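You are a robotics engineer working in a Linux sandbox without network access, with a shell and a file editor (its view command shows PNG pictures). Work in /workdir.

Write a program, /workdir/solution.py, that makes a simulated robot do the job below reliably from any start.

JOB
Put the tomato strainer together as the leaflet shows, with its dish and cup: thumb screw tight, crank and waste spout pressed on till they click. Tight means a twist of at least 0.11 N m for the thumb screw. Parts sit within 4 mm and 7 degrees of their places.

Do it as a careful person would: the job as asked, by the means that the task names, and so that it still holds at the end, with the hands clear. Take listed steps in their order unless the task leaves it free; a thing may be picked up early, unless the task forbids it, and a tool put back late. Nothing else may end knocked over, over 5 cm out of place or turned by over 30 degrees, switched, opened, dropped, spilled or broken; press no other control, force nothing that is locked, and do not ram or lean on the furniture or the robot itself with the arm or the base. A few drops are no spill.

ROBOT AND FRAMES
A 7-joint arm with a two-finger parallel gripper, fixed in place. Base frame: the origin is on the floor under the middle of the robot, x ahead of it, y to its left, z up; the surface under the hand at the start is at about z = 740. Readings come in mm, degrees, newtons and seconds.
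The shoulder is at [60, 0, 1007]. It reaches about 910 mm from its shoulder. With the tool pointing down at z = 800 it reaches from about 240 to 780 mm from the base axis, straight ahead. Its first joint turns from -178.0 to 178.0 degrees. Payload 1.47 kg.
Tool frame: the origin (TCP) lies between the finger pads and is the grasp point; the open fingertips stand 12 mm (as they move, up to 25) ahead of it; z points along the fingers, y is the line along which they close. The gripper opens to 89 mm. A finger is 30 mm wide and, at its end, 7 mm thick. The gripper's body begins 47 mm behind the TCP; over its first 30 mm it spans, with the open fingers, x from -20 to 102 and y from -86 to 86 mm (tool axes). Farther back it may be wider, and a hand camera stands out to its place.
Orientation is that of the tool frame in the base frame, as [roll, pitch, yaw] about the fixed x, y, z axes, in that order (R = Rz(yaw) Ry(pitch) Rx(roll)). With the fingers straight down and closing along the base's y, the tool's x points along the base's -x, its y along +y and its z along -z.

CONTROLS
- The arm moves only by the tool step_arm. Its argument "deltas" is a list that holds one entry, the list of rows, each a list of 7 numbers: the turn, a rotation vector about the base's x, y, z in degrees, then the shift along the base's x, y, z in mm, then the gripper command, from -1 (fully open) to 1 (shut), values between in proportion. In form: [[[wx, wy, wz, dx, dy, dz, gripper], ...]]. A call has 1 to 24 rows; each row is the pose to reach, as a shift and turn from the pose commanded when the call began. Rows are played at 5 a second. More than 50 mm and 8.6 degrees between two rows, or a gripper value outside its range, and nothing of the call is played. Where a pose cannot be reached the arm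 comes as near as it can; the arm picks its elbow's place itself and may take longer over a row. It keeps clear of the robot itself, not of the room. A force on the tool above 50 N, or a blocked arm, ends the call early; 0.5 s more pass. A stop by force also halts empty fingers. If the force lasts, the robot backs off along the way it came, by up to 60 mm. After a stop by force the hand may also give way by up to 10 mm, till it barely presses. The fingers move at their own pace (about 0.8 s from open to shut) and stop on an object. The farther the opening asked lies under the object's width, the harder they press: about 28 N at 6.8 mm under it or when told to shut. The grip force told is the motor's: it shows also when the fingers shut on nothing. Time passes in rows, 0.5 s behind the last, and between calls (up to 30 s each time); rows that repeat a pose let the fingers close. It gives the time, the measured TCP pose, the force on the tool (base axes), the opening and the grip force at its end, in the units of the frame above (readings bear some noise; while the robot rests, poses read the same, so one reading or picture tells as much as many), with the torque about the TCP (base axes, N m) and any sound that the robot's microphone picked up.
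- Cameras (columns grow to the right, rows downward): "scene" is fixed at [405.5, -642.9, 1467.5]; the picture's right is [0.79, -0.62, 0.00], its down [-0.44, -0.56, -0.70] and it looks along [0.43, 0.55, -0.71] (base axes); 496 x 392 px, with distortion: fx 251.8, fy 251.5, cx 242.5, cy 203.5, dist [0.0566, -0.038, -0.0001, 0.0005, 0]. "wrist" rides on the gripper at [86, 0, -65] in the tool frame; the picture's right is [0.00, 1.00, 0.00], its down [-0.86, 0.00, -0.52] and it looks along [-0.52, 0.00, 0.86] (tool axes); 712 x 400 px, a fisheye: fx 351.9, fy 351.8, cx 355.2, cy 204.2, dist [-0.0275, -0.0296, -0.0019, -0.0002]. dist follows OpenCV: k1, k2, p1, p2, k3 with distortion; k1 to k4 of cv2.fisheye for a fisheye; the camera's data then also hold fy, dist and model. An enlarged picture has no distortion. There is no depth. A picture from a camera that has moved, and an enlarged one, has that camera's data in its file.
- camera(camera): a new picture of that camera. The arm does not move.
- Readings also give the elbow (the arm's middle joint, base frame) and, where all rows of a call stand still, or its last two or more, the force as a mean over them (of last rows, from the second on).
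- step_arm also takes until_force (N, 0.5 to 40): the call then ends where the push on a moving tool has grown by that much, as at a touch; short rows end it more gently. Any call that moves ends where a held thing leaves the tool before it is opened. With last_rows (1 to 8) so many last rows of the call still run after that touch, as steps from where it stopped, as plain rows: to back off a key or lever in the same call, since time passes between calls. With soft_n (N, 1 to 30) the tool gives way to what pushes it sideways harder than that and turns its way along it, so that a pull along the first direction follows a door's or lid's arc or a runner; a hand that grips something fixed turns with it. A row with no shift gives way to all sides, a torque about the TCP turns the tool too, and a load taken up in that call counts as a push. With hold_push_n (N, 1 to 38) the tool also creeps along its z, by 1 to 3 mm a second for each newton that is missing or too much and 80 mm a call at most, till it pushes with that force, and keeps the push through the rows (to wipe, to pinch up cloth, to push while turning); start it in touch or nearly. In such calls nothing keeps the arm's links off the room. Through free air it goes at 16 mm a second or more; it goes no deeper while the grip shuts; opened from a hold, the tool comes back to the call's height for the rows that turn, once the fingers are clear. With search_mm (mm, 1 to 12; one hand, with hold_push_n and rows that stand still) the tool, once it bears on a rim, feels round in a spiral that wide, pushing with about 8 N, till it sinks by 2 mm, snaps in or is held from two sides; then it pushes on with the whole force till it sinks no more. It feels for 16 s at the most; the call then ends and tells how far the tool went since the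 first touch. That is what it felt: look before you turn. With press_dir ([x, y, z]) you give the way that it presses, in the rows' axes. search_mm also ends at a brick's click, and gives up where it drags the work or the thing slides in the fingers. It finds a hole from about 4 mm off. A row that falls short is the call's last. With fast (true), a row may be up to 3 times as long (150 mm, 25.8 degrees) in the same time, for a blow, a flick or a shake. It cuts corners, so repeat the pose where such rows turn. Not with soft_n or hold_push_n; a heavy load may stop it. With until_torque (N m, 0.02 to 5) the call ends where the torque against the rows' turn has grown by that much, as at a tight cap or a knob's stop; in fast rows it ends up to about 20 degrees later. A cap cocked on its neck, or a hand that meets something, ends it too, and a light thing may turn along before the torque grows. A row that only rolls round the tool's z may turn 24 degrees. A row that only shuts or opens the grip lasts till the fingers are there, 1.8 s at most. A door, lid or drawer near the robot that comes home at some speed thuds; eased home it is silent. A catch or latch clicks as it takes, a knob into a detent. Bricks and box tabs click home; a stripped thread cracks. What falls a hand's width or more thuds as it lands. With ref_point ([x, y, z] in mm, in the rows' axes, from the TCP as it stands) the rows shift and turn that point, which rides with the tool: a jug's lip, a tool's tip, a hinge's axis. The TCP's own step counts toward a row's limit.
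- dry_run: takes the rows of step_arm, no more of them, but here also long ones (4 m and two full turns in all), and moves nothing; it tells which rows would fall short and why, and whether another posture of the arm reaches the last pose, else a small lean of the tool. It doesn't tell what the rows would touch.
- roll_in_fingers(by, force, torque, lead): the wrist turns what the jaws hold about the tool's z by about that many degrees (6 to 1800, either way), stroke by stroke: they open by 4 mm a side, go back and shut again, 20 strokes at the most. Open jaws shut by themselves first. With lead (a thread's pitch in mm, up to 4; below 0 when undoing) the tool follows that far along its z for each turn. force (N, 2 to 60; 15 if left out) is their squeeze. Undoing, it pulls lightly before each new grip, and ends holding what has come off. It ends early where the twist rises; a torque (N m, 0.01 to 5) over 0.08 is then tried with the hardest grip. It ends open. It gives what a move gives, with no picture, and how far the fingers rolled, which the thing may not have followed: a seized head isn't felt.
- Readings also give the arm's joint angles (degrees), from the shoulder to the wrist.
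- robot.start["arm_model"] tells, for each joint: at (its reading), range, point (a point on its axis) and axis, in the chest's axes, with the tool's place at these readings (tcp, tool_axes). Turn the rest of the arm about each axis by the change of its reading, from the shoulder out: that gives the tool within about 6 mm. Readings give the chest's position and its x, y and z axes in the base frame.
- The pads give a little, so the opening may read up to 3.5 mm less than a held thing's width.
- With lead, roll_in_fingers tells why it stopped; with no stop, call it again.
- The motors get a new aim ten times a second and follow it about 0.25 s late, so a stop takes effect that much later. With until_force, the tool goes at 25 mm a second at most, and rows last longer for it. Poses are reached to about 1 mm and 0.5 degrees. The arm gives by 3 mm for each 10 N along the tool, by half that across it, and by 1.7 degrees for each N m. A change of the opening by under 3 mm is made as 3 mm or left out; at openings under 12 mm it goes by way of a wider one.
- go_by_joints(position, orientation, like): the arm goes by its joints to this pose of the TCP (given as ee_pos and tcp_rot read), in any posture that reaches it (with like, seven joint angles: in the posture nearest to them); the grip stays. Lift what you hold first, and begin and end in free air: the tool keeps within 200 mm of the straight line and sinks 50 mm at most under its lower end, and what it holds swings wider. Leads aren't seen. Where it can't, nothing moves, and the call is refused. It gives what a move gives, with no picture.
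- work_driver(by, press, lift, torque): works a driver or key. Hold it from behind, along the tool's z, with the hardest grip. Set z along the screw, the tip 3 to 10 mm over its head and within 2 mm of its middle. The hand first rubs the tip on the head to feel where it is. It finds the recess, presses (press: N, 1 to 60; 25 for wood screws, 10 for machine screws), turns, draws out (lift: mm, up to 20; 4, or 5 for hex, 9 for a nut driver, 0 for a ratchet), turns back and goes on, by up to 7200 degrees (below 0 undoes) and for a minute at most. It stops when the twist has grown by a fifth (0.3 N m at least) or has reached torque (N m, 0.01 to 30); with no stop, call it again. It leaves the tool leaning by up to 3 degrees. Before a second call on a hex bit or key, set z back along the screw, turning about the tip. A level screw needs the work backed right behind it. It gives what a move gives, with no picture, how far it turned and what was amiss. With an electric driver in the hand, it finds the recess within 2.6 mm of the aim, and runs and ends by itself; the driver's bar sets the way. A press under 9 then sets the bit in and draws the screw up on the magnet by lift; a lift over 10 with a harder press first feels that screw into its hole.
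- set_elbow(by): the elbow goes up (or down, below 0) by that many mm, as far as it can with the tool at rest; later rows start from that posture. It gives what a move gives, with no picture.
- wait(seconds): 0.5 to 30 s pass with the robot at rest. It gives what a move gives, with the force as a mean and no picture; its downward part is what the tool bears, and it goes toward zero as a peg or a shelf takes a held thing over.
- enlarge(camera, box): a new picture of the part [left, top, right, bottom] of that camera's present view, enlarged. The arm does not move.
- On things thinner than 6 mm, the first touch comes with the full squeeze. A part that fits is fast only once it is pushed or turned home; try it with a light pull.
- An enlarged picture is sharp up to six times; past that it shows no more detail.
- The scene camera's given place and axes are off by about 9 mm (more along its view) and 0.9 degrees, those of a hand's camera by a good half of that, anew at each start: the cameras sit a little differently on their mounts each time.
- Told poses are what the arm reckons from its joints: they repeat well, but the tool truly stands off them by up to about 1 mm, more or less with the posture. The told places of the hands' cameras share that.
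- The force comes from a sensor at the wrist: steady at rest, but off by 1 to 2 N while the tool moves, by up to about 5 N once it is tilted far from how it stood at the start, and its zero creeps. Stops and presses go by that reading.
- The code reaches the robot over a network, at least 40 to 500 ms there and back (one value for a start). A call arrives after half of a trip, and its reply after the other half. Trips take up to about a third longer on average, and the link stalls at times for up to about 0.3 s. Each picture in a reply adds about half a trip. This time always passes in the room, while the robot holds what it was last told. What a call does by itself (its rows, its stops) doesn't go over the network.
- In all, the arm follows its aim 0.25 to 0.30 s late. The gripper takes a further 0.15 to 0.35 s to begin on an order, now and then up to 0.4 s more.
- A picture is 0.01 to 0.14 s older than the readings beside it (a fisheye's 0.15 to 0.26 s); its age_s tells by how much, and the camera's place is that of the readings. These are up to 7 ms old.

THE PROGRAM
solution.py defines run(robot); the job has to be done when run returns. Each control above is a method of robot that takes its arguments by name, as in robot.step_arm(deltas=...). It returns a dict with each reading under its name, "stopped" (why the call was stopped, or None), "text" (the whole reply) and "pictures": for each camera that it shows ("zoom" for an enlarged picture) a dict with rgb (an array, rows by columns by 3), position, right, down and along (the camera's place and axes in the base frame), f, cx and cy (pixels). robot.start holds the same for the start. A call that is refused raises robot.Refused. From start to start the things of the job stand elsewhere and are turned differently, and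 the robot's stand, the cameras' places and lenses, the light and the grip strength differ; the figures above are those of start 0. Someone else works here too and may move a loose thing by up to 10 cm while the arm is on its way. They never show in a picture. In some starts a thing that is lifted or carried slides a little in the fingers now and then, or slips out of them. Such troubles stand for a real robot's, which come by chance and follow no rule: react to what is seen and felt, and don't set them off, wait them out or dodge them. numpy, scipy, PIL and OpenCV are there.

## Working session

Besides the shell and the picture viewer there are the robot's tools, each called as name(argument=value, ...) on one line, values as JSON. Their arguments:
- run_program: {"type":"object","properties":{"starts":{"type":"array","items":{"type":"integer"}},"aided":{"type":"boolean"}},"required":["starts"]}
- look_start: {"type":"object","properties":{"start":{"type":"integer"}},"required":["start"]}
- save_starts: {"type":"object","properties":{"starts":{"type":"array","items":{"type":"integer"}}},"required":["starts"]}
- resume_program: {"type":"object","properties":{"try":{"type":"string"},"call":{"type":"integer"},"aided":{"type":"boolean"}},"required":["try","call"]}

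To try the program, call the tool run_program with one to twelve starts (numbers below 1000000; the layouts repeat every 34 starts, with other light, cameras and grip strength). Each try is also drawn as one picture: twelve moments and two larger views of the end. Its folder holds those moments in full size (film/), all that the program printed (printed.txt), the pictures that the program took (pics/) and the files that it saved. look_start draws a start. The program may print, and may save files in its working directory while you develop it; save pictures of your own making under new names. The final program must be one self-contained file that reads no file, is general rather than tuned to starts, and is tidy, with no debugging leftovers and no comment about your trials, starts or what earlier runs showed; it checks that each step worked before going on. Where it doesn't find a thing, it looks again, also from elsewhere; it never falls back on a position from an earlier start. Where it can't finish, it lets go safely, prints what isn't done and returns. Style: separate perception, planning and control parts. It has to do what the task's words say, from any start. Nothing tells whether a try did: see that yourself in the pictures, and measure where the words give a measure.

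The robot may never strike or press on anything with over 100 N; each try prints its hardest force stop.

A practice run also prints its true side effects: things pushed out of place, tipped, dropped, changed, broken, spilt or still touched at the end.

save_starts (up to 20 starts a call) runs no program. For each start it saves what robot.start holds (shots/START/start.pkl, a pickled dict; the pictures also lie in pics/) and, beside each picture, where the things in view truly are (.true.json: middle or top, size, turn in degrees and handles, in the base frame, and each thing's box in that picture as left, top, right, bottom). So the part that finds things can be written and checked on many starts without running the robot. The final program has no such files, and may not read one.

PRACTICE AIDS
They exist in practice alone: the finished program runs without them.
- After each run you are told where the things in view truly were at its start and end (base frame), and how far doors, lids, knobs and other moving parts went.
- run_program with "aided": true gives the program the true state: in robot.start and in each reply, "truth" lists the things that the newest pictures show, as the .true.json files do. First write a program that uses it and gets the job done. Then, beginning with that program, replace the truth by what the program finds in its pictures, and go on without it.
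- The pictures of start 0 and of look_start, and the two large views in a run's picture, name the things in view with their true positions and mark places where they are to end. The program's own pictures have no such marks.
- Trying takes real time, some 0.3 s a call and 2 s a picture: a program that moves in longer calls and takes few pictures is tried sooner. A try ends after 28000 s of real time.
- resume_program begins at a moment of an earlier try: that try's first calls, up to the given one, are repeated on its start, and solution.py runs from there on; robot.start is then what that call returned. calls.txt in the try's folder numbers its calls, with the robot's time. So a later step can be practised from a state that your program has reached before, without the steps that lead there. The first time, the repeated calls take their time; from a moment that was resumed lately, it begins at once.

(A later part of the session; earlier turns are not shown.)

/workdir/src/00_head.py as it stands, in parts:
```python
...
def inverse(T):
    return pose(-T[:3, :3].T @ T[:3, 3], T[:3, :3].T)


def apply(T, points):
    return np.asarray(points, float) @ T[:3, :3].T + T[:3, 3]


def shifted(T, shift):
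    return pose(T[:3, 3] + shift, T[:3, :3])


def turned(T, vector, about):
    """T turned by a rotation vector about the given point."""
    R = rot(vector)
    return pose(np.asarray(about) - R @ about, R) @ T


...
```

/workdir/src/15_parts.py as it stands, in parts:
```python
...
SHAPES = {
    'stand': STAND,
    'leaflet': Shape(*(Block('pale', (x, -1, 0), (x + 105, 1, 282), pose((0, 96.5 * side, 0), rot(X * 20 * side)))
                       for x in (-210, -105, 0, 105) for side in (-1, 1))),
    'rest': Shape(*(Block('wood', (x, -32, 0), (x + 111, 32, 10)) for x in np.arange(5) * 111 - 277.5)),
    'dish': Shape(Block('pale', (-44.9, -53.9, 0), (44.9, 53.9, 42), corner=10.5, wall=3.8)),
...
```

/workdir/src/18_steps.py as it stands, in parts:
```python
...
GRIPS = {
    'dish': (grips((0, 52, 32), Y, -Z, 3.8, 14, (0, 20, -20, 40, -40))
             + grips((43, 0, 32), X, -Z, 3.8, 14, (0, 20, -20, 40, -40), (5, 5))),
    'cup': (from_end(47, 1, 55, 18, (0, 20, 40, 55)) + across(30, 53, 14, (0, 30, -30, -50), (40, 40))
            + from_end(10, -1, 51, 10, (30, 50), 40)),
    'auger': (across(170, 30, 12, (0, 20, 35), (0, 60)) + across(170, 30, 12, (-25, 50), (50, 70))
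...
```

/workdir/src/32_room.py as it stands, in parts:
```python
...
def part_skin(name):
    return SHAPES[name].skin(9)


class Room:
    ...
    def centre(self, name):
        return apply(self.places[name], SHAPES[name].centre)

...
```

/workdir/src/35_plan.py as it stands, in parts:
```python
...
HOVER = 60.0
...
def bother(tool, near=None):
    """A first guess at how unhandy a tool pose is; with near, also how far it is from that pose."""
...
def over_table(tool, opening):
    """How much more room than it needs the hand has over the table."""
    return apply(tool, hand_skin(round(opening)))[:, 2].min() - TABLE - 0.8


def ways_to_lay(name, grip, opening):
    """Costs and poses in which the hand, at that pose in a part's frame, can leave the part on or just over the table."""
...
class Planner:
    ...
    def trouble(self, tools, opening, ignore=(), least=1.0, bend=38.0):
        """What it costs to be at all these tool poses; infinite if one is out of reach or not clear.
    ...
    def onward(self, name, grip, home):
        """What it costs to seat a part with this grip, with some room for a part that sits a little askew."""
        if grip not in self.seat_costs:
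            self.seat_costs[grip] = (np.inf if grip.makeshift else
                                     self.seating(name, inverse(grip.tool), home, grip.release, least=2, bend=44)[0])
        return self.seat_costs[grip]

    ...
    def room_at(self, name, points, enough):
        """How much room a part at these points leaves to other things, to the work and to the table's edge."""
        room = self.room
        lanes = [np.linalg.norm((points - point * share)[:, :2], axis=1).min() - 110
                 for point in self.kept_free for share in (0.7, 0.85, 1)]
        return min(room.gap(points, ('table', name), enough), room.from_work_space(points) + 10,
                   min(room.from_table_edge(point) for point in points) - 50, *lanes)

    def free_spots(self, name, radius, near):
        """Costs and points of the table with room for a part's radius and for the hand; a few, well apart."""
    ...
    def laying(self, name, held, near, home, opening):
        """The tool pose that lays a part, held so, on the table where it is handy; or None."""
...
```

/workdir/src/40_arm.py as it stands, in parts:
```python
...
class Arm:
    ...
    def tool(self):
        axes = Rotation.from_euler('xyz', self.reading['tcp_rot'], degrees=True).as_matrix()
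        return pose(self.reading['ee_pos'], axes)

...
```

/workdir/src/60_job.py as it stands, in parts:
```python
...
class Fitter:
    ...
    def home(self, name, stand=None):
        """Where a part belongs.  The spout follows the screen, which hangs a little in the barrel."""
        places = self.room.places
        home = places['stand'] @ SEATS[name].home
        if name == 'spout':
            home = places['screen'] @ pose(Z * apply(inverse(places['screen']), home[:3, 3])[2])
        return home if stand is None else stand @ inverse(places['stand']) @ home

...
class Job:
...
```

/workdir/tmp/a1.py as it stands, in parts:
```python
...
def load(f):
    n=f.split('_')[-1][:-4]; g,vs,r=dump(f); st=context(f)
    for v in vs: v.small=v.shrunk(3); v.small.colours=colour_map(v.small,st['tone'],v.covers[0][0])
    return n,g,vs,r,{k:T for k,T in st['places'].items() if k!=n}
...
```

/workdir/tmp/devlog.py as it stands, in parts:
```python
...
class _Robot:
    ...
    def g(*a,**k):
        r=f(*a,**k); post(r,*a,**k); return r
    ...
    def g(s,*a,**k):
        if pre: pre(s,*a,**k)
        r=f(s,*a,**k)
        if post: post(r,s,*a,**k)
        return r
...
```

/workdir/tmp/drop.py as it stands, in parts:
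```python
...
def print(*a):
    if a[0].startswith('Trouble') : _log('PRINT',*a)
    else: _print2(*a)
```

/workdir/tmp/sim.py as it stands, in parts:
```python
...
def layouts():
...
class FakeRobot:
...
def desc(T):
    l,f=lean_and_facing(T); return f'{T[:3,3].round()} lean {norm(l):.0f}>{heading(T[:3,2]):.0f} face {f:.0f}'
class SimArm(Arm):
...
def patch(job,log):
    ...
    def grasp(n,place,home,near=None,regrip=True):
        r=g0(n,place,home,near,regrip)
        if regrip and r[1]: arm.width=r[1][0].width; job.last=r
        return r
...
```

```bash
cd /workdir && cat src/50_hand.py src/40_arm.py; cat tmp/sim.py
```

```text
# =============================================================================
# Control: getting about, and finding things
# =============================================================================

class Mishap(Exception):
    """Something went wrong that another try may put right."""


class Missing(Mishap):
    """A part isn't where it was thought to be; last is that pose."""

    def __init__(self, what, last):
        super().__init__(what)
        self.last = last


class Slipped(Missing):
    """A part has left the fingers."""


class Lost(Mishap):
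    """A part is nowhere to be seen."""


class Hemmed(Mishap):
    """A part can't be gripped as long as another lies where it does."""

    def __init__(self, name, other):
        super().__init__(f'the {other} keeps the hand from the {name}')
        self.other = other


class Scout:
    """Takes the hand about the table, and keeps the room's places true."""
    SURVEY = ((600, -280), (550, -30), (640, 200), (560, 460))
    FARTHER = ((430, 130), (760, 330), (480, 620), (430, -330), (740, -60), (720, 560), (640, -470))
    FIXTURES = ('stand', 'leaflet', 'rest', 'block')
    BY_SIZE = ('hopper', 'dish', 'cup', 'auger', 'screen', 'plunger', 'spout', 'crank', 'bushing', 'screw')
    AGREED = 0.47

    def __init__(self, arm, room):
        self.arm, self.room = arm, room
        self.eyes, self.planner = Eyes(arm, room), Planner(room)
        self.chance = np.random.default_rng(0)

    def check_load(self):
        if self.room.load and not self.arm.is_holding:
            name, held = self.room.load
            self.room.load = None
            raise Slipped(f'the {name} slipped out of the fingers', self.arm.tool @ held)

    def go(self, goal):
        """Goes to a tool pose by a clear way; with a load, if it can, by straight lines."""
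        arm, room = self.arm, self.room
        if goal is None or best_posture(goal) is None:
            raise Mishap('no pose of the hand is in reach and clear')
        if not room.load and abs(arm.gap - arm.opening) > 4:
            arm.grip(arm.opening)
        manners = (Router.line, Router.curve, Router.swing)[::1 if room.load else -1]
        for strain, manner in product((45, 60, np.inf), manners):
            legs = Router(room, arm.tool, arm.joints, goal, arm.gap, self.chance).way(manner, strain)
            with suppress(arm.robot.Refused):
                if legs and all(self.go_along(*leg) for leg in legs):
                    return
        raise Mishap('the arm finds no way')

    def go_along(self, poses, joints, by_joints):
        """Goes one leg of a way.  Returns whether the arm has arrived as foreseen."""
        arm, target = self.arm, poses[-1]
        stopped = arm.swing(target, joints) if by_joints else arm.move(*poses)
        self.check_load()
        if stopped:
            raise Mishap(f'the arm was stopped on its way: {stopped}')
        return is_near(arm.tool, target, 6, 4) and np.abs(arm.joints - joints).max() < 30

    def face(self, target, distance, facing=None, lean=31.0):
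        self.go(self.planner.vantage(self.eyes.mount, target, distance, facing, lean))

    def overlook(self, spot, distance=460):
        self.face(np.array([*spot[:2], TABLE]), distance, facing=heading(spot) / 3)
        return self.eyes.wide()

    def survey(self):
        """Finds the stand, the parts and the things that are in the way."""
        places = self.room.places
        views = []
        for count, spot in enumerate(self.SURVEY + self.FARTHER, 1):
            views.append(self.overlook(spot))
            if count >= len(self.SURVEY):
                self.spot_all(('stand',), self.eyes.tell_colours(views))
            if 'stand' in places:
                break
        else:
            raise Mishap('the strainer\'s stand is not to be seen')
        self.spot_all(self.FIXTURES[1:] + ('hopper', 'dish', 'cup', 'plunger'), views)
        self.calibrate()
        for view in views:
            view.camera = view.tool @ self.eyes.mount
        self.room.table = table_outline(views)
        self.spot_all(self.FIXTURES[1:] + self.BY_SIZE, views)

    def spot_all(self, names, views):
        """Notes the rough places of things that lie as they were laid out."""
        for name in names:
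            found = Search(name, views, self.room.places).candidates(
                attitudes(name)[:1], lambda point: name in self.FIXTURES or (
                    self.room.is_over('rest', point, 10) if name in CRADLED else self.room.may_lie_at(point)))
            if found and found[0][0] > 0.1:
                self.room.places[name] = found[0][1]
                if name in CRADLED:
                    self.lay_along_rest(name)

    def lay_along_rest(self, name):
        """A cradled part lies along the drying rest, the way round that it goes in."""
        places = self.room.places
        along = places['rest'][:3, 0]
        along = along * np.sign(along @ (places['stand'] @ SEATS[name].home)[:3, 2])
        places[name] = turned(places[name], Z * (heading(along) - heading(places[name][:3, 2])), self.room.centre(name))

    def calibrate(self):
        """Measures the stand's place, and the camera's seat on the hand, from several sides."""
        stand, views, seen = self.room.places['stand'], [], []
        ahead = heading(stand[:3, 1])
        for target, distance, facing, lean in (((-10, 0, 110), 260, 90, 10), ((20, 0, 120), 230, 0, 0),
                                               ((90, 0, 30), 400, 0, 31), ((30, 0, 120), 260, 0, 55),
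                                               ((50, 0, 110), 250, -90, 0)):
            self.face(apply(stand, target), distance, ahead + facing, lean)
            points = STAND.points if distance > 300 else STAND.points[STAND.points[:, 0] < 100]
            view = self.eyes.close('stand', apply(stand, points))
            rough = Search('stand', self.eyes.tell_colours([view]), {}).climb(stand)[1]
            seen.append(fit_pose(STAND, rough, [view], (6, 6, 6, 1, 1, 2), reaches=(6, 4, 2, 1)))
            views.append(view)
        self.room.places['stand'], self.eyes.mount = fit_stand_and_mount(seen, self.eyes.mount, views)

    def stand_from_here(self, near):
        """The stand's pose as this posture of the arm has it, seen round a point."""
        stand = self.room.places['stand']
        points = apply(stand, part_skin('stand'))
        distances = np.linalg.norm(points - near, axis=1)
        view = self.eyes.close('stand', points[distances < distances.min() + 70])
        T = fit_pose(STAND, stand, [view], (0.8, 0.8, 0.8, 0.03, 0.03, 0.05), pose(near), reaches=(2, 1, 0.6))
        return T if agreement(STAND, T, [view]) > 0.55 else stand

    def sees(self, name):
        return self.eyes.sees(apply(self.room.places[name], SHAPES[name].points))

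    def picture_of(self, name, place=None):
        place = self.room.places[name] if place is None else place
        return self.eyes.close(name, apply(place, SHAPES[name].points))

    def inspect(self, name):
        """Measures the place of a loose part that is in view."""
        view = self.picture_of(name)
        quality, T = sight_lying(name, self.room.places[name], [view])
        if quality < self.AGREED + 0.15:
            rough = Search(name, self.eyes.tell_colours([view]), self.room.places).climb(self.room.places[name])[1]
            quality, T = best_first([(quality, T), sight_lying(name, rough, [view])])[0]
        if quality < self.AGREED:
            raise Missing(f'the {name} is not where it was', self.room.places[name])
        self.room.places[name] = T

    def inspect_load(self):
        """Measures how the part sits in the fingers.  Returns how well the picture agrees, or 0 if it doesn't."""
        name, held = self.room.load
        view = self.picture_of(name, self.arm.tool @ held)
        self.check_load()
        quality, held = sight_held(name, held, view)
        if quality < self.AGREED:
            return 0.0
        self.room.load = name, held
        return quality

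    def search(self, name, last, likely):
        """Looks for a lost part: at some likely poses, then round the last one, then all over the table."""
        room, near = self.room, apply(last, SHAPES[name].centre)
        self.arm.opening = FULL_OPENING
        self.arm.rest(1.5)
        if likely and self.confirm(name, likely[0], likely):
            return
        for spot in [near] + sorted(self.SURVEY + self.FARTHER, key=lambda spot: norm(near[:2] - spot)):
            with suppress(Mishap):
                search = Search(name, self.eyes.tell_colours([self.overlook(spot, 400)]), room.places)
                tried = []
                for score, T in search.candidates(attitudes(name), room.may_lie_at):
                    centre = apply(T, SHAPES[name].centre)
                    if score > 0.15 and len(tried) < 2 and all(norm(centre - other) > 50 for other in tried):
                        tried.append(centre)
                        if self.confirm(name, T, likely):
                            return
        raise Lost(f'the {name} is not to be seen')

    def confirm(self, name, rough, likely):
        """Looks at a place from three sides, and notes the part's pose if it is there."""
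        shape, views = SHAPES[name], []
        centre = apply(rough, shape.centre)
        with self.room.supposing(name, rough):
            for side in (-90, 0, 90):
                with suppress(Mishap):
                    self.face(centre, 150 + 1.3 * shape.radius, heading(centre) + side, 0)
                    views.append(self.eyes.close(name, apply(rough, shape.points), margin=30))
        if views:
            search = Search(name, self.eyes.tell_colours([view.shrunk(3) for view in views]), self.room.places)
            quality, T = sight_anyhow(name, search.guesses_round(rough, attitudes(name)) + likely, views)
            if quality > self.AGREED + 0.08 and search.score(T) > (-0.1 if MARKS[name][0] in ('pale', 'black') else 0.3):
                self.room.places[name] = T
        return name in self.room.places


# =============================================================================
# Control: the arm
# =============================================================================

class Arm:
    """Moves the tool, and keeps the newest readings and what has been heard."""
    ROWS = 24

    def __init__(self, robot):
        self.robot, self.reading = robot, robot.start
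        self.opening = FULL_OPENING
        self.heard = ''

    def note(self, reply):
        self.reading = reply
        self.heard += ' '.join(line for line in reply['text'].splitlines() if 'heard' in line)
        return reply['stopped']

    @property
    def tool(self):
        axes = Rotation.from_euler('xyz', self.reading['tcp_rot'], degrees=True).as_matrix()
        return pose(self.reading['ee_pos'], axes)

    @property
    def joints(self):
        return np.array(self.reading['joint angles'], float)

    @property
    def gap(self):
        return float(self.reading['finger_gap'])

    @property
    def force(self):
        return np.array(self.reading['ft_force'], float)

    @property
    def is_holding(self):
        return self.gap > 1.2 and self.reading['finger_force'] > 1.2

    @property
    def heard_click(self):
        return 'snap' in self.heard or 'click' in self.heard

    def rest(self, seconds=0.5):
        self.note(self.robot.wait(seconds=seconds))

    def follow(self, poses, **options):
        """Goes through the poses, five a second.  Returns why it stopped early, or None."""
        command = float(np.clip(1 - 2 * self.opening / FULL_OPENING, -1, 1))
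        before = self.force
        for first in range(0, len(poses), self.ROWS):
            if norm(self.force - before) > options.get('until_force', np.inf):
                return 'the push has grown'
            start = self.tool
            rows = [[*rotvec(T[:3, :3] @ start[:3, :3].T), *(T[:3, 3] - start[:3, 3]), command]
                    for T in poses[first:first + self.ROWS]]
            stopped = self.note(self.robot.step_arm(deltas=[np.round(rows, 4).tolist()], **options))
            if stopped:
                return stopped
        return None

    def move(self, *targets, stride=30.0, **options):
        return self.follow(path_through([self.tool, *targets], stride), **options)

    def shift(self, shift, stride=20.0, **options):
        return self.move(shifted(self.tool, shift), stride=stride, **options)

    def settle(self, *targets):
        """Goes to a near pose as exactly as the arm can, and comes to rest."""
        return self.follow(path_through([self.tool, *targets], 15) + [targets[-1]] * 2)

    def swing(self, target, joints):
        return self.note(self.robot.go_by_joints(position=target[:3, 3].tolist(),
                                                 orientation=roll_pitch_yaw(target[:3, :3]), like=joints.tolist()))

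    def grip(self, opening):
        self.opening = opening
        if self.follow([self.tool] * 3):
            self.follow([self.tool] * 3)

    def roll(self, degrees, torque, pitch):
        """Screws in what lies between the fingers.  Returns why it stopped, or None; it ends open."""
        stopped = self.note(self.robot.roll_in_fingers(by=degrees, force=15, torque=torque, lead=pitch))
        self.opening = max(self.gap, 36)
        return stopped


# kinematic dry run of the whole job: python3 sim.py mode seeds...   (mode: plain | moved | dropped)
from dev import *
import builtins
MOUNT0=pose((86.3,0,-64.6),axes_from((-.5166,0,.8562),Y))
START=pickle.load(open('/workdir/shots/0/start.pkl','rb'))
def layouts():
    L={}
    for f in sorted(f for f in glob.glob('/workdir/runs/*/d*_survey.pkl') if f[14:17]>='022')[::-1]:
        s=int(f.split('_start')[1].split('/')[0])%34; c=f'/workdir/tmp/lay2_{s}.pkl'
        if not os.path.exists(c):
            vs,P,_=pickle.load(open(f,'rb')); st=sorted(glob.glob(os.path.dirname(f)+'/s*_dish.state'))
            if not st: continue
            d=pickle.load(open(st[0],'rb')); pickle.dump((d['places'],d['table']),open(c,'wb'))
        L[s]=pickle.load(open(c,'rb'))
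    return L
class FakeRobot:
    start=START
    class Refused(Exception): pass
def desc(T):
    l,f=lean_and_facing(T); return f'{T[:3,3].round()} lean {norm(l):.0f}>{heading(T[:3,2]):.0f} face {f:.0f}'
class SimArm(Arm):
    def __init__(s,robot):
        s.robot=robot; s.opening=FULL_OPENING; s.heard=''; s.q=np.array(START['joint angles'],float); s.T=tool_pose(s.q); s.g=FULL_OPENING; s.width=None; s.notes=[]; s.lines=0
    tool=property(lambda s:s.T); joints=property(lambda s:s.q); gap=property(lambda s:s.g); force=property(lambda s:np.zeros(3))
    is_holding=property(lambda s:s.g>s.opening+1)
    def rest(s,seconds=0): pass
    def follow(s,poses,**o):
        for T in poses:
            q=followed(s.q,T)
            if q is None: s.notes.append('unreachable '+desc(T)); return 'unreachable'
            s.T,s.q=T,q
        s.g=max(s.opening,s.width or 0)
    def swing(s,T,q): s.T,s.q=T,q
    def roll(s,*a): return 'twist'
import dev; dev.Arm=SimArm
WAY=Router.way
def patch(job,log):
    f,sc,room,arm=job.fitter,job.scout,job.room,job.arm
    sc.inspect=lambda n:None; sc.inspect_load=lambda enough=0:0.9; sc.stand_from_here=lambda near:room.places['stand']
    sc.picture_of=lambda *a:None; sc.eyes.wide=lambda:None; sc.eyes.mount=MOUNT0
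    def measure(n,v):
        if n=='crank':
            room.places[n]=f.home(n)@pose(axes=rot(Z*4))
        return True
    f.measure=measure
    seen=f.is_seated
    def is_seated(n):
        for lean in (65,20): measure(n,f.look_at_seat(n,lean))
        return f.is_home(n)
    f.is_seated=is_seated
    def push(n,tool,lead): f.clicked.add(n); return not arm.move(tool)
    f.push_home=push; f.droop=lambda:2.0
    la=f.lay_aside
    def lay(): log.append(f'lay {room.load[0]}'); la()
    f.lay_aside=lay
    g0=f.planner.grasp
    def grasp(n,place,home,near=None,regrip=True):
        r=g0(n,place,home,near,regrip)
        if regrip and r[1]: arm.width=r[1][0].width; job.last=r
        return r
    f.planner.grasp=grasp
    lg=f.let_go
    def let_go():
        n=room.load[0]; lg(); arm.width=None; low=apply(room.places[n],SHAPES[n].points)[:,2].min()
        if low<TABLE: room.places[n]=shifted(room.places[n],Z*(TABLE-low))
    f.let_go=let_go
    def search(n,last,likely): raise SystemExit(f'LOST {n}')
    sc.search=search
    job.stats={}
    def way(s,manner,strain):
        t=time.time(); r=WAY(s,manner,strain); start,goal=s.stations[:2]; job.rt+=time.time()-t
        if r is None:
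            job.stats['no'+manner.__name__]=job.stats.get('no'+manner.__name__,0)+1
            if strain==np.inf:
                log.append(f'NO ROUTE {manner.__name__} {desc(start)} -> {desc(goal)} {s.least.round()} load {room.load and room.load[0]}')
                pickle.dump((room.places,room.load,room.table,start,s.joints,goal,s.opening,0),open('/workdir/tmp/noroute.pkl','wb'))
        elif os.environ.get('V') and room.load:
            builtins.print('  ',room.load[0],manner.__name__,f'{time.time()-t:.1f}s',' > '.join(f"{apply(T@room.load[1],SHAPES[room.load[0]].centre).round()[:2]} h{s.height(T):.0f}" for T in [start]+[l[0][-1] for l in r]))
        return r
    Router.way=way; job.rt=0
    def survey():
        for spot in sc.SURVEY: sc.overlook(spot)
        stand=room.places['stand']; ahead=heading(stand[:3,1])
        for target,distance,facing,lean in CAL: sc.face(apply(stand,target),distance,ahead+facing,lean)
    sc.survey=survey
CAL=(((-10,0,110),260,90,10),((20,0,120),230,0,0),((90,0,30),400,0,31),((30,0,120),260,0,55),((50,0,110),250,-90,0))
def disturb(room,name,rng,anyhow,far=100):
    T0=room.places.pop(name); c0=apply(T0,SHAPES[name].centre)
    for _ in range(500):
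        ways=attitudes(name)[name in CRADLED:]
        way=ways[rng.integers(len(ways) if name!='dish' else 1)] if anyhow else ways[0]
        T=turned(way,Z*rng.uniform(0,360),(0,0,0)) if anyhow else T0; c=c0+bearing(rng.uniform(0,360))*rng.uniform(30,far)
        T=shifted(T,(c-apply(T,SHAPES[name].centre))*(1,1,0)); pts=apply(T,part_skin(name))
        if room.gap(pts,('table',))>(1 if anyhow else 10) and min(room.from_table_edge(p) for p in pts[::15])>20: room.places[name]=T; return True
    room.places[name]=T0; return False
LOOSE=('block','hopper','dish','cup','crank','plunger','screw')
def synth(room,L,rng):
    stand=room.places['stand'][:3,3]
    for n in LOOSE: room.places.pop(n,None)
    for n in LOOSE:
        for _ in range(3000):
            P=L[rng.choice(sorted(L))][0]
            if n not in P: continue
            c=apply(P[n],SHAPES[n].centre)
            if n=='screw' and P[n][0,3]-P['stand'][0,3]>250: continue
            c=c-P['stand'][:3,3]+stand+rng.normal(0,60 if n not in('block','crank') else 25,3)
            T=P[n] if n=='block' else turned(P[n],Z*(rng.normal(0,12) if n=='crank' else rng.uniform(0,360)),(0,0,0))
            T=shifted(T,(c-apply(T,SHAPES[n].centre))*(1,1,0)); pts=apply(T,part_skin(n))
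            if 380<norm(c[:2])<(915 if n=='hopper' else 875) and room.gap(pts*(1,1,0)+Z*750,('table',))>(12 if n in('hopper','cup','crank') else 25) and room.gap(pts,('table',))>12 and min(room.from_table_edge(p) for p in pts[::9])>12 and not room.is_over('leaflet',c,20): room.places[n]=T; break
        else: raise SystemExit('no place for '+n)
def play(L,mode,seed,only=None):

    keys=sorted(L); s=keys[seed%len(keys)]; rng=np.random.default_rng(seed); log=[]
    job=Job(FakeRobot()); room=job.room; room.places={k:v.copy() for k,v in L[s][0].items()}; room.table=L[s][1]; patch(job,log)
    dev.print=lambda m:log.append(m) if 'is in its place' not in m else None
    if mode=='synth' or os.environ.get('SYNTH'): synth(room,L,rng)
    pickle.dump((room.places,room.table),open(f'/tmp/lay_{mode}{seed}.pkl','wb'))
    if mode!='plain':
        p0=job.persist; did=set()
        def persist(action,n,**k):
            if n not in did and action.__name__ =='fit' and (mode!='moved' or n not in CRADLED) and (only is None or n in only):
                did.add(n); mode=='synth' or disturb(room,n,rng,mode=='dropped' or n in CRADLED); T=room.places[n]; job.now=f'{n} at {room.centre(n).round()} z {T[:3,2].round(2)}'
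                k0=len(log); keep=(dict(room.places),room.table,job.arm.T,job.arm.q)
                try: ok=p0(action,n,**k)
                except SystemExit as e: log.append(str(e)); ok=False
                if not ok:
                    pickle.dump(keep,open(f'/tmp/fail_{mode}{seed}_{n}.pkl','wb'))
                    log[k0:]=['FAIL '+job.now+': '+' | '.join(dict.fromkeys(log[k0:]))[:330]]
                    room.load=None; job.arm.width=None; room.places[n]=job.fitter.home(n); job.arm.T=pose((450,0,1100),tool_axes(0)); job.arm.q=best_posture(job.arm.T)
                else: log[k0:]=[f'({n} x{len(log)-k0})'] if len(log)>k0 else []
                return True
            return p0(action,n,**k)
        job.persist=persist
    t=time.time()
    try: job.work(); job.withdraw()
    except (Mishap,SystemExit) as e: log.append(f'STOP {e}')
    builtins.print(f'seed {seed} layout {s} done {len(job.done)} {time.time()-t:.0f}s route {job.rt:.0f}s {job.stats}',*[m for m in log if m[0]=='('],flush=True)
    for m in dict.fromkeys(log+job.arm.notes):
        if m[0]!='(': builtins.print('    ',m,flush=True)
if __name__=='__main__':
    L=layouts(); only=os.environ.get('ONLY'); 
    for seed in sys.argv[2:]: play(L,sys.argv[1],int(seed),only and only.split(','))
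```

```bash
cd /workdir/tmp && export OMP_NUM_THREADS=1 && V=1 timeout 500 python3 sim.py plain 5 2>&1 | tail -30; diff ../src_bak26/35_plan.py ../src/35_plan.py; diff ../src_bak26/18_steps.py ../src/18_steps.py; cat dev.py
```

```text
   dish line 1.6s [ 710. -254.] h30 > [691. -82.] h98 > [621. 145.] h59
   cup line 0.1s [624. -59.] h30 > [621.  57.] h65
   auger line 0.5s [477. 160.] h72 > [614.  74.] h148 > [621.  67.] h131
   screen line 0.1s [472. -54.] h66 > [621.  46.] h125
seed 5 layout 5 done 4 18s route 4s {}
     lay screw
     Trouble with the screw: no pose of the hand is in reach and clear.
51c51,52
<     return ways
---
>     T = on_table(name, pose(axes=tool_axes(0)) @ inverse(grip))
>     return ways or [(400, shifted(T, Z * max(0.2 - over_table(T @ grip, opening), 0)))]
125a127,133
>     def pressing(self, point, out):
>         """The tool pose with the shut fingers hanging before a point that faces out; or None."""
>         tools = [pose(point + out * 27, tool_axes(heading(out) + turn, tip, heading(point))) @ pose(Z * (7 - fingertip(0)))
>                  for turn, tip in product((0, 90, -90), (0, 20))]
>         return cheapest([(bother(tool), tool) for tool in tools], lambda tool: self.trouble(
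>             [tool, shifted(tool, Z * HOVER), shifted(tool, -out * 27)], 0, ('crank', 'auger'), 4))[1]
> 
135c143
<             cost = self.trouble([shifted(tool, Z * lift) for lift in (0, HOVER, 15, 35)], grip.opening, ignore, bend=36)
---
>             cost = self.trouble([grip.drawn_back(tool, far) for far in (0, HOVER, 15, 35)], grip.opening, ignore, bend=36)
11c11,12
<     the part the fingers come.  A makeshift grip serves only to lay the part out anew.
---
>     the part the fingers come.  A makeshift grip serves only to lay the part out anew.  The hand comes
>     and goes upright, or if aslant, along its fingers.
15,16c16,18
<     def __init__(self, point, closing, approach, width, reach, pitch, cost, slack, squeeze=0, aside=15, makeshift=False):
<         self.approach, self.width, self.squeeze, self.makeshift = approach, width, squeeze, makeshift
---
>     def __init__(self, point, closing, approach, width, reach, pitch, cost, slack,
>                  squeeze=0, aside=15, makeshift=False, aslant=False):
>         self.approach, self.width, self.squeeze, self.makeshift, self.aslant = approach, width, squeeze, makeshift, aslant
24a27,29
>     def drawn_back(self, tool, far):
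>         return shifted(tool, far * (-tool[:3, 2] if self.aslant else Z))
> 
41a47,53
> def last_resort(width, *points, turns=(90,)):
>     """Shallow grips from many sides, round axes along z through the points, for a part that has fallen into a corner."""
>     return [grip for point, turn in product(points, turns) for approach in (bearing(turn + 90), Z, -Z)
>             for grip in grips(point, bearing(turn), approach, width, 4.5, (0, 20, -20, 40, -40), (60, 60),
>                               squeeze=width - 5, makeshift=True, aslant=True)]
> 
> 
50c62
<                + across(15, 49.5, 10, (0, -30, -50), makeshift=True)),
---
>                + across(15, 49.5, 10, (0, -30, -50), makeshift=True) + last_resort(26, Z * 102)),
54c66
<               + from_end(28, -1, 24.5, 8, (55, 62), aside=7, makeshift=True)),
---
>               + from_end(28, -1, 24.5, 8, (55, 62), aside=7, makeshift=True) + last_resort(24.5, Z * 31)),
59c71
<                 + from_end(17, 1, 31, 12, (0, 30, 45), squeeze=27, makeshift=True)),
---
>                 + from_end(17, 1, 31, 12, (0, 30, 45), squeeze=27, makeshift=True) + last_resort(32, Z * 15)),
63,64c75,76
<               + grips((0, 0, 1), X, side * -Y, 22, 7, (0,), (30, 30), makeshift=True)],
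<     'spout': across(27, 36, 8, (0,), (0, 30)) + across(30, 36, 12, (25, 45, 60, -25, -45, -60), (10, 30)),
---
>               + grips((0, 0, 1), X, side * -Y, 22, 7, (0,), (30, 30), makeshift=True)] + last_resort(22, (68, 0, 58), Z * 8, turns=range(0, 360, 30)),
>     'spout': across(27, 36, 8, (0,), (0, 30)) + across(30, 36, 12, (25, 45, 60, -25, -45, -60), (10, 30)) + last_resort(36, Z * 8, Z * 42),
68c80
<                 + across(70, 22, 8, (0, 30, -30, 50, -50), makeshift=True)),
---
>                 + across(70, 22, 8, (0, 30, -30, 50, -50), makeshift=True) + last_resort(27, Z * 8) + last_resort(31.5, Z * 121)),
102a115
> SCREEN_DROOP, SCREEN_TURN = 2.5, 12.0
import glob,pickle,sys,time,os,json
sys.path.insert(0,'/workdir/tmp')
from mont import mont
for f in sorted(glob.glob('/workdir/src/*.py')): exec(compile(open(f).read(),f,'exec'))
np.set_printoptions(precision=2,suppress=True,linewidth=200)
def loadv(f,mount=np.eye(4)): return View(pickle.load(open('/workdir/runs/'+f+'.pkl','rb'))[0],mount)
def overlay(v,items,crop=True,size=640):
    im=v.rgb[:,:,::-1].copy(); allp=[]
    for sh,T in items:
        p,_=sh.edges(T,v.eye,4/v.scale_at(apply(T,sh.centre))); 
        for c,pl in v.covers:
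            if c is not sh: p=p[~c.hides(pl,p,v.eye)]
        u=v.project(p); allp.append(u[v.holds(u)])
    u=np.vstack(allp)
    if not len(u): return im
    lo=np.maximum(u.min(0)-25,0).astype(int); hi=np.minimum(u.max(0)+25,v.size).astype(int)
    if not crop: lo=np.zeros(2,int); hi=v.size
    s=size/max(hi-lo); im=cv2.resize(im[lo[1]:hi[1],lo[0]:hi[0]],None,fx=s,fy=s,interpolation=cv2.INTER_CUBIC)
    for q in (u-lo+0.5)*s-0.5: cv2.circle(im,(int(q[0]*16),int(q[1]*16)),10,(255,0,255),-1,cv2.LINE_AA,4)
    return im
def six(T): return np.r_[T[:3,3],rotvec(T[:3,:3])]

def unslim(d):
    v=View.__new__(View); v.__dict__.update(d); v.rgb=cv2.imdecode(d['png'],1)
    lab=cv2.cvtColor(v.rgb.astype(np.float32)/255,cv2.COLOR_RGB2Lab); v.lab=cv2.GaussianBlur(lab*np.float32((1,1.6,1.6)),(0,0),0.7)
    v.covers=[(hand_shape(d['gap']),v.tool)]+[(SHAPES[n],T) for n,T in d['covers']]; return v
def dump(f):
    g,vs,r=pickle.load(open(f,'rb')); return g,[unslim(v) for v in vs],r
```

```bash
cd /workdir/tmp && export OMP_NUM_THREADS=1 && cat > dbg5.py <<'E'
from sim import *
L=layouts(); s=5
job=Job(FakeRobot()); room=job.room; room.places={k:v.copy() for k,v in L[s][0].items()}; room.table=L[s][1]; log=[]; patch(job,log)
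f=job.fitter
for n in ('dish','cup','auger','screen'): room.places[n]=f.home(n)
for n,T in room.places.items(): print(n,room.centre(n).round(),T[:3,2].round(2))
P=f.planner
c,(g,tool)=P.grasp('screw',room.places['screw'],f.home('screw'))
print(c,GRIPS['screw'].index(g),g.makeshift,g.aslant,g.width,desc(tool),g.cost)
print([ (w[0],w[1][:3,2].round(2)) for w in ways_to_lay('screw',g.tool,g.opening)])
place=room.places.pop('screw'); room.load=('screw',inverse(tool)@place)
t=P.laying('screw',room.load[1],tool[:3,3],f.home('screw'),g.opening)
print(t if t is None else desc(t))
if t is not None: print((t@room.load[1]).round(2))
print(P.free_spots('screw',20,tool[:3,3]))
print([(i,round(P.onward('screw',g,f.home('screw')))) for i,g in enumerate(GRIPS['screw']) if P.onward('screw',g,f.home('screw'))<np.inf])
E
python3 dbg5.py
```

```text
stand [621. 170. 818.] [-0.  0.  1.]
leaflet [ 926. -101.  873.] [0. 0. 1.]
rest [476.  63. 745.] [0. 0. 1.]
block [452. 572. 752.] [0. 0. 1.]
hopper [762. 419. 784.] [0. 0. 1.]
dish [621. 145. 775.] [-0.  0.  1.]
cup [621.  57. 781.] [-0.  0.  1.]
plunger [517. 456. 804.] [0. 0. 1.]
auger [621. 227. 845.] [-0. -1.  0.]
screen [621. 164. 845.] [-0. -1.  0.]
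spout [ 471. -178.  786.] [-0.02 -1.    0.  ]
crank [425. 422. 751.] [0.31 0.95 0.  ]
bushing [482. 318. 786.] [0.02 1.   0.  ]
screw [630. 538. 752.] [ 0.97 -0.22  0.  ]
169.54574951886278 42 True False 38 [629. 533. 769.] lean 37>77 face 77 5.5
[(0.0, array([ 0., -1.,  0.]))]
None
[(np.float64(24.618086172828328), array([600., 500., 748.])), (np.float64(38.35917352659999), array([550., 575., 748.])), (np.float64(55.5552551429357), array([775., 275., 748.])), (np.float64(59.2646934253404), array([775., 175., 748.])), (np.float64(70.2957872811951), array([475., 675., 748.])), (np.float64(71.97914057603018), array([750., -50., 748.]))]
[(0, 20), (1, 18), (2, 12), (3, 24), (4, 13), (5, 26), (6, 14), (7, 32), (8, 20), (9, 18), (10, 12), (11, 24), (12, 13), (13, 26), (14, 14), (15, 32), (16, 26), (17, 44), (28, 26), (29, 44)]
```

```bash
cd /workdir/tmp && export OMP_NUM_THREADS=1 && cat ../src/32_room.py && cat >> dbg5.py <<'E'
name='screw'; grip=g.tool; shape=SHAPES[name]
print('held',inverse(room.load[1]).round(2)); print(g.tool.round(2))
grip=inverse(room.load[1])
for unhandy, way in ways_to_lay(name, grip, g.opening):
    print(unhandy,desc(way@grip))
    centre = apply(way, shape.centre)
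    for (cost, spot), yaw in product(P.free_spots(name, 20, tool[:3,3])[:2], range(0, 360, 90)):
        T = shifted(turned(way, Z * yaw, centre), (spot - centre) * (1, 1, 0))
        print(spot,yaw,P.room_at(name, apply(T, part_skin(name)), 15),over_table(T@grip,g.opening),P.trouble([shifted(T @ grip, Z * lift) for lift in (0, HOVER)], g.opening, (name,)),bother(T@grip))
E
python3 dbg5.py | tail -22
```

```text
# =============================================================================
# Planning: keeping clear of things
# =============================================================================

OBSTACLES = {**SHAPES,
             'rest': Shape(Block('wood', (-277.5, -32, 0), (277.5, 32, 10)),
                           Block('wood', (-277.5, -26, 0), (277.5, 26, 45))),
             'block': Shape(SHAPES['block'].solids[0]),
             'leaflet': Shape(*(Block('pale', (-210, -30 * (side < 0), 0), (210, 30 * (side > 0), 282),
                                      pose((0, -96.5 * side, 0), rot(X * -20 * side))) for side in (-1, 1)))}

# What has to be free about the stand: where the crank swings, and where auger and screen come in.
WORK_SPACE = Shape(rod('pale', (88, -158), (88, -65), place=BARREL), rod('pale', (45, MOUTH_X), (45, 400), place=BARREL))


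@lru_cache(None)
def part_skin(name):
    return SHAPES[name].skin(9)


class Room:
    """Where things are, and what the hand holds: (name, pose in the tool frame) or None."""
    FAR, MARGIN, FOREARM_RADIUS = 40.0, 25.0, 65.0

    def __init__(self):
        self.places = {}
        self.load = None
        self.table = None

    @contextmanager
    def supposing(self, name, place):
        """The room as it would be with a thing at that place, or without it."""
        places = self.places
        self.places = {other: T for other, T in {**places, name: place}.items() if T is not None}
        try:
            yield
        finally:
            self.places = places

    def centre(self, name):
        return apply(self.places[name], SHAPES[name].centre)

    def is_over(self, name, point, margin=0.0):
        """Whether the point lies over a thing's outline."""
        if name not in self.places:
            return False
        local, points = apply(inverse(self.places[name]), point)[:2], SHAPES[name].points[:, :2]
        return bool(np.all((local > points.min(0) - margin) & (local < points.max(0) + margin)))

    def may_lie_at(self, point):
        return not self.is_over('leaflet', point) and (self.table is None or self.from_table_edge(point) > -30)

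    def from_table_edge(self, point):
        return cv2.pointPolygonTest(self.table, (float(point[0]), float(point[1])), True)

    def from_work_space(self, points):
        return WORK_SPACE.distance(self.places['stand'], points).min()

    def is_in_the_way(self, name):
        return name in self.places and self.from_work_space(apply(self.places[name], part_skin(name))) < 0

    def gap(self, points, ignore=(), nearest=FAR):
        """How near the points come to the table or a thing."""
        if 'table' not in ignore:
            nearest = min(nearest, points[:, 2].min() - TABLE)
        for name, T in self.places.items():
            shape = OBSTACLES[name]
            if name in ignore:
                continue
            local = apply(inverse(T), points)
            near = np.all((local > shape.points.min(0) - nearest) & (local < shape.points.max(0) + nearest), axis=1)
            if near.any():
                nearest = min(nearest, shape.distance(T, points[near]).min())
        return nearest

    def hand_points(self, tool, opening, loaded=True):
        points = hand_skin(round(opening))
        if self.load and loaded:
            points = np.vstack([points, apply(self.load[1], part_skin(self.load[0]))])
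        return apply(tool, points)

    def clearance(self, tool, opening, joints=None, ignore=(), loaded=True):
        """How near the arm, the hand and its load come to anything; minus infinity out of reach."""
        joints = best_posture(tool) if joints is None else joints
        if joints is None:
            return -np.inf
        elbow, wrist = elbow_and_wrist(joints)
        forearm = self.gap(np.linspace(elbow[0], wrist[0], 8), ignore, self.FAR + self.FOREARM_RADIUS)
        return min(self.gap(self.hand_points(tool, opening, loaded), ignore), forearm - self.FOREARM_RADIUS)


169.54574951886278 42 True False 38 [629. 533. 769.] lean 37>77 face 77 5.5
[(0.0, array([ 0., -1.,  0.]))]
None
[(np.float64(24.618086172828328), array([600., 500., 748.])), (np.float64(38.35917352659999), array([550., 575., 748.])), (np.float64(55.5552551429357), array([775., 275., 748.])), (np.float64(59.2646934253404), array([775., 175., 748.])), (np.float64(70.2957872811951), array([475., 675., 748.])), (np.float64(71.97914057603018), array([750., -50., 748.]))]
[(0, 20), (1, 18), (2, 12), (3, 24), (4, 13), (5, 26), (6, 14), (7, 32), (8, 20), (9, 18), (10, 12), (11, 24), (12, 13), (13, 26), (14, 14), (15, 32), (16, 26), (17, 44), (28, 26), (29, 44)]
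held [[ 0.8  -0.    0.6  -5.38]
 [ 0.6   0.   -0.8  16.88]
 [-0.    1.   -0.   19.  ]
 [ 0.    0.    0.    1.  ]]
[[ 0.37  0.   -0.93 17.7 ]
 [-0.93  0.   -0.37  0.82]
 [ 0.    1.    0.   19.  ]
 [ 0.    0.    0.    1.  ]]
0.0 [  6. -19. 769.] lean 0>-96 face -0
[600. 500. 748.] 0 15 6.952327818289814 inf 2.371897995558147
[600. 500. 748.] 90 15 6.952327818289814 inf 2.991923398803218
[600. 500. 748.] 180 15 6.952327818289814 inf 8.395038675760462
[600. 500. 748.] 270 15 6.952327818289814 inf 7.768401145031526
[550. 575. 748.] 0 15 6.952327818289814 inf 2.75815829719427
[550. 575. 748.] 90 15 6.952327818289814 inf 2.6061910237151915
[550. 575. 748.] 180 15 6.952327818289814 inf 8.005207997819785
[550. 575. 748.] 270 15 6.952327818289814 inf 8.158767928252612
```

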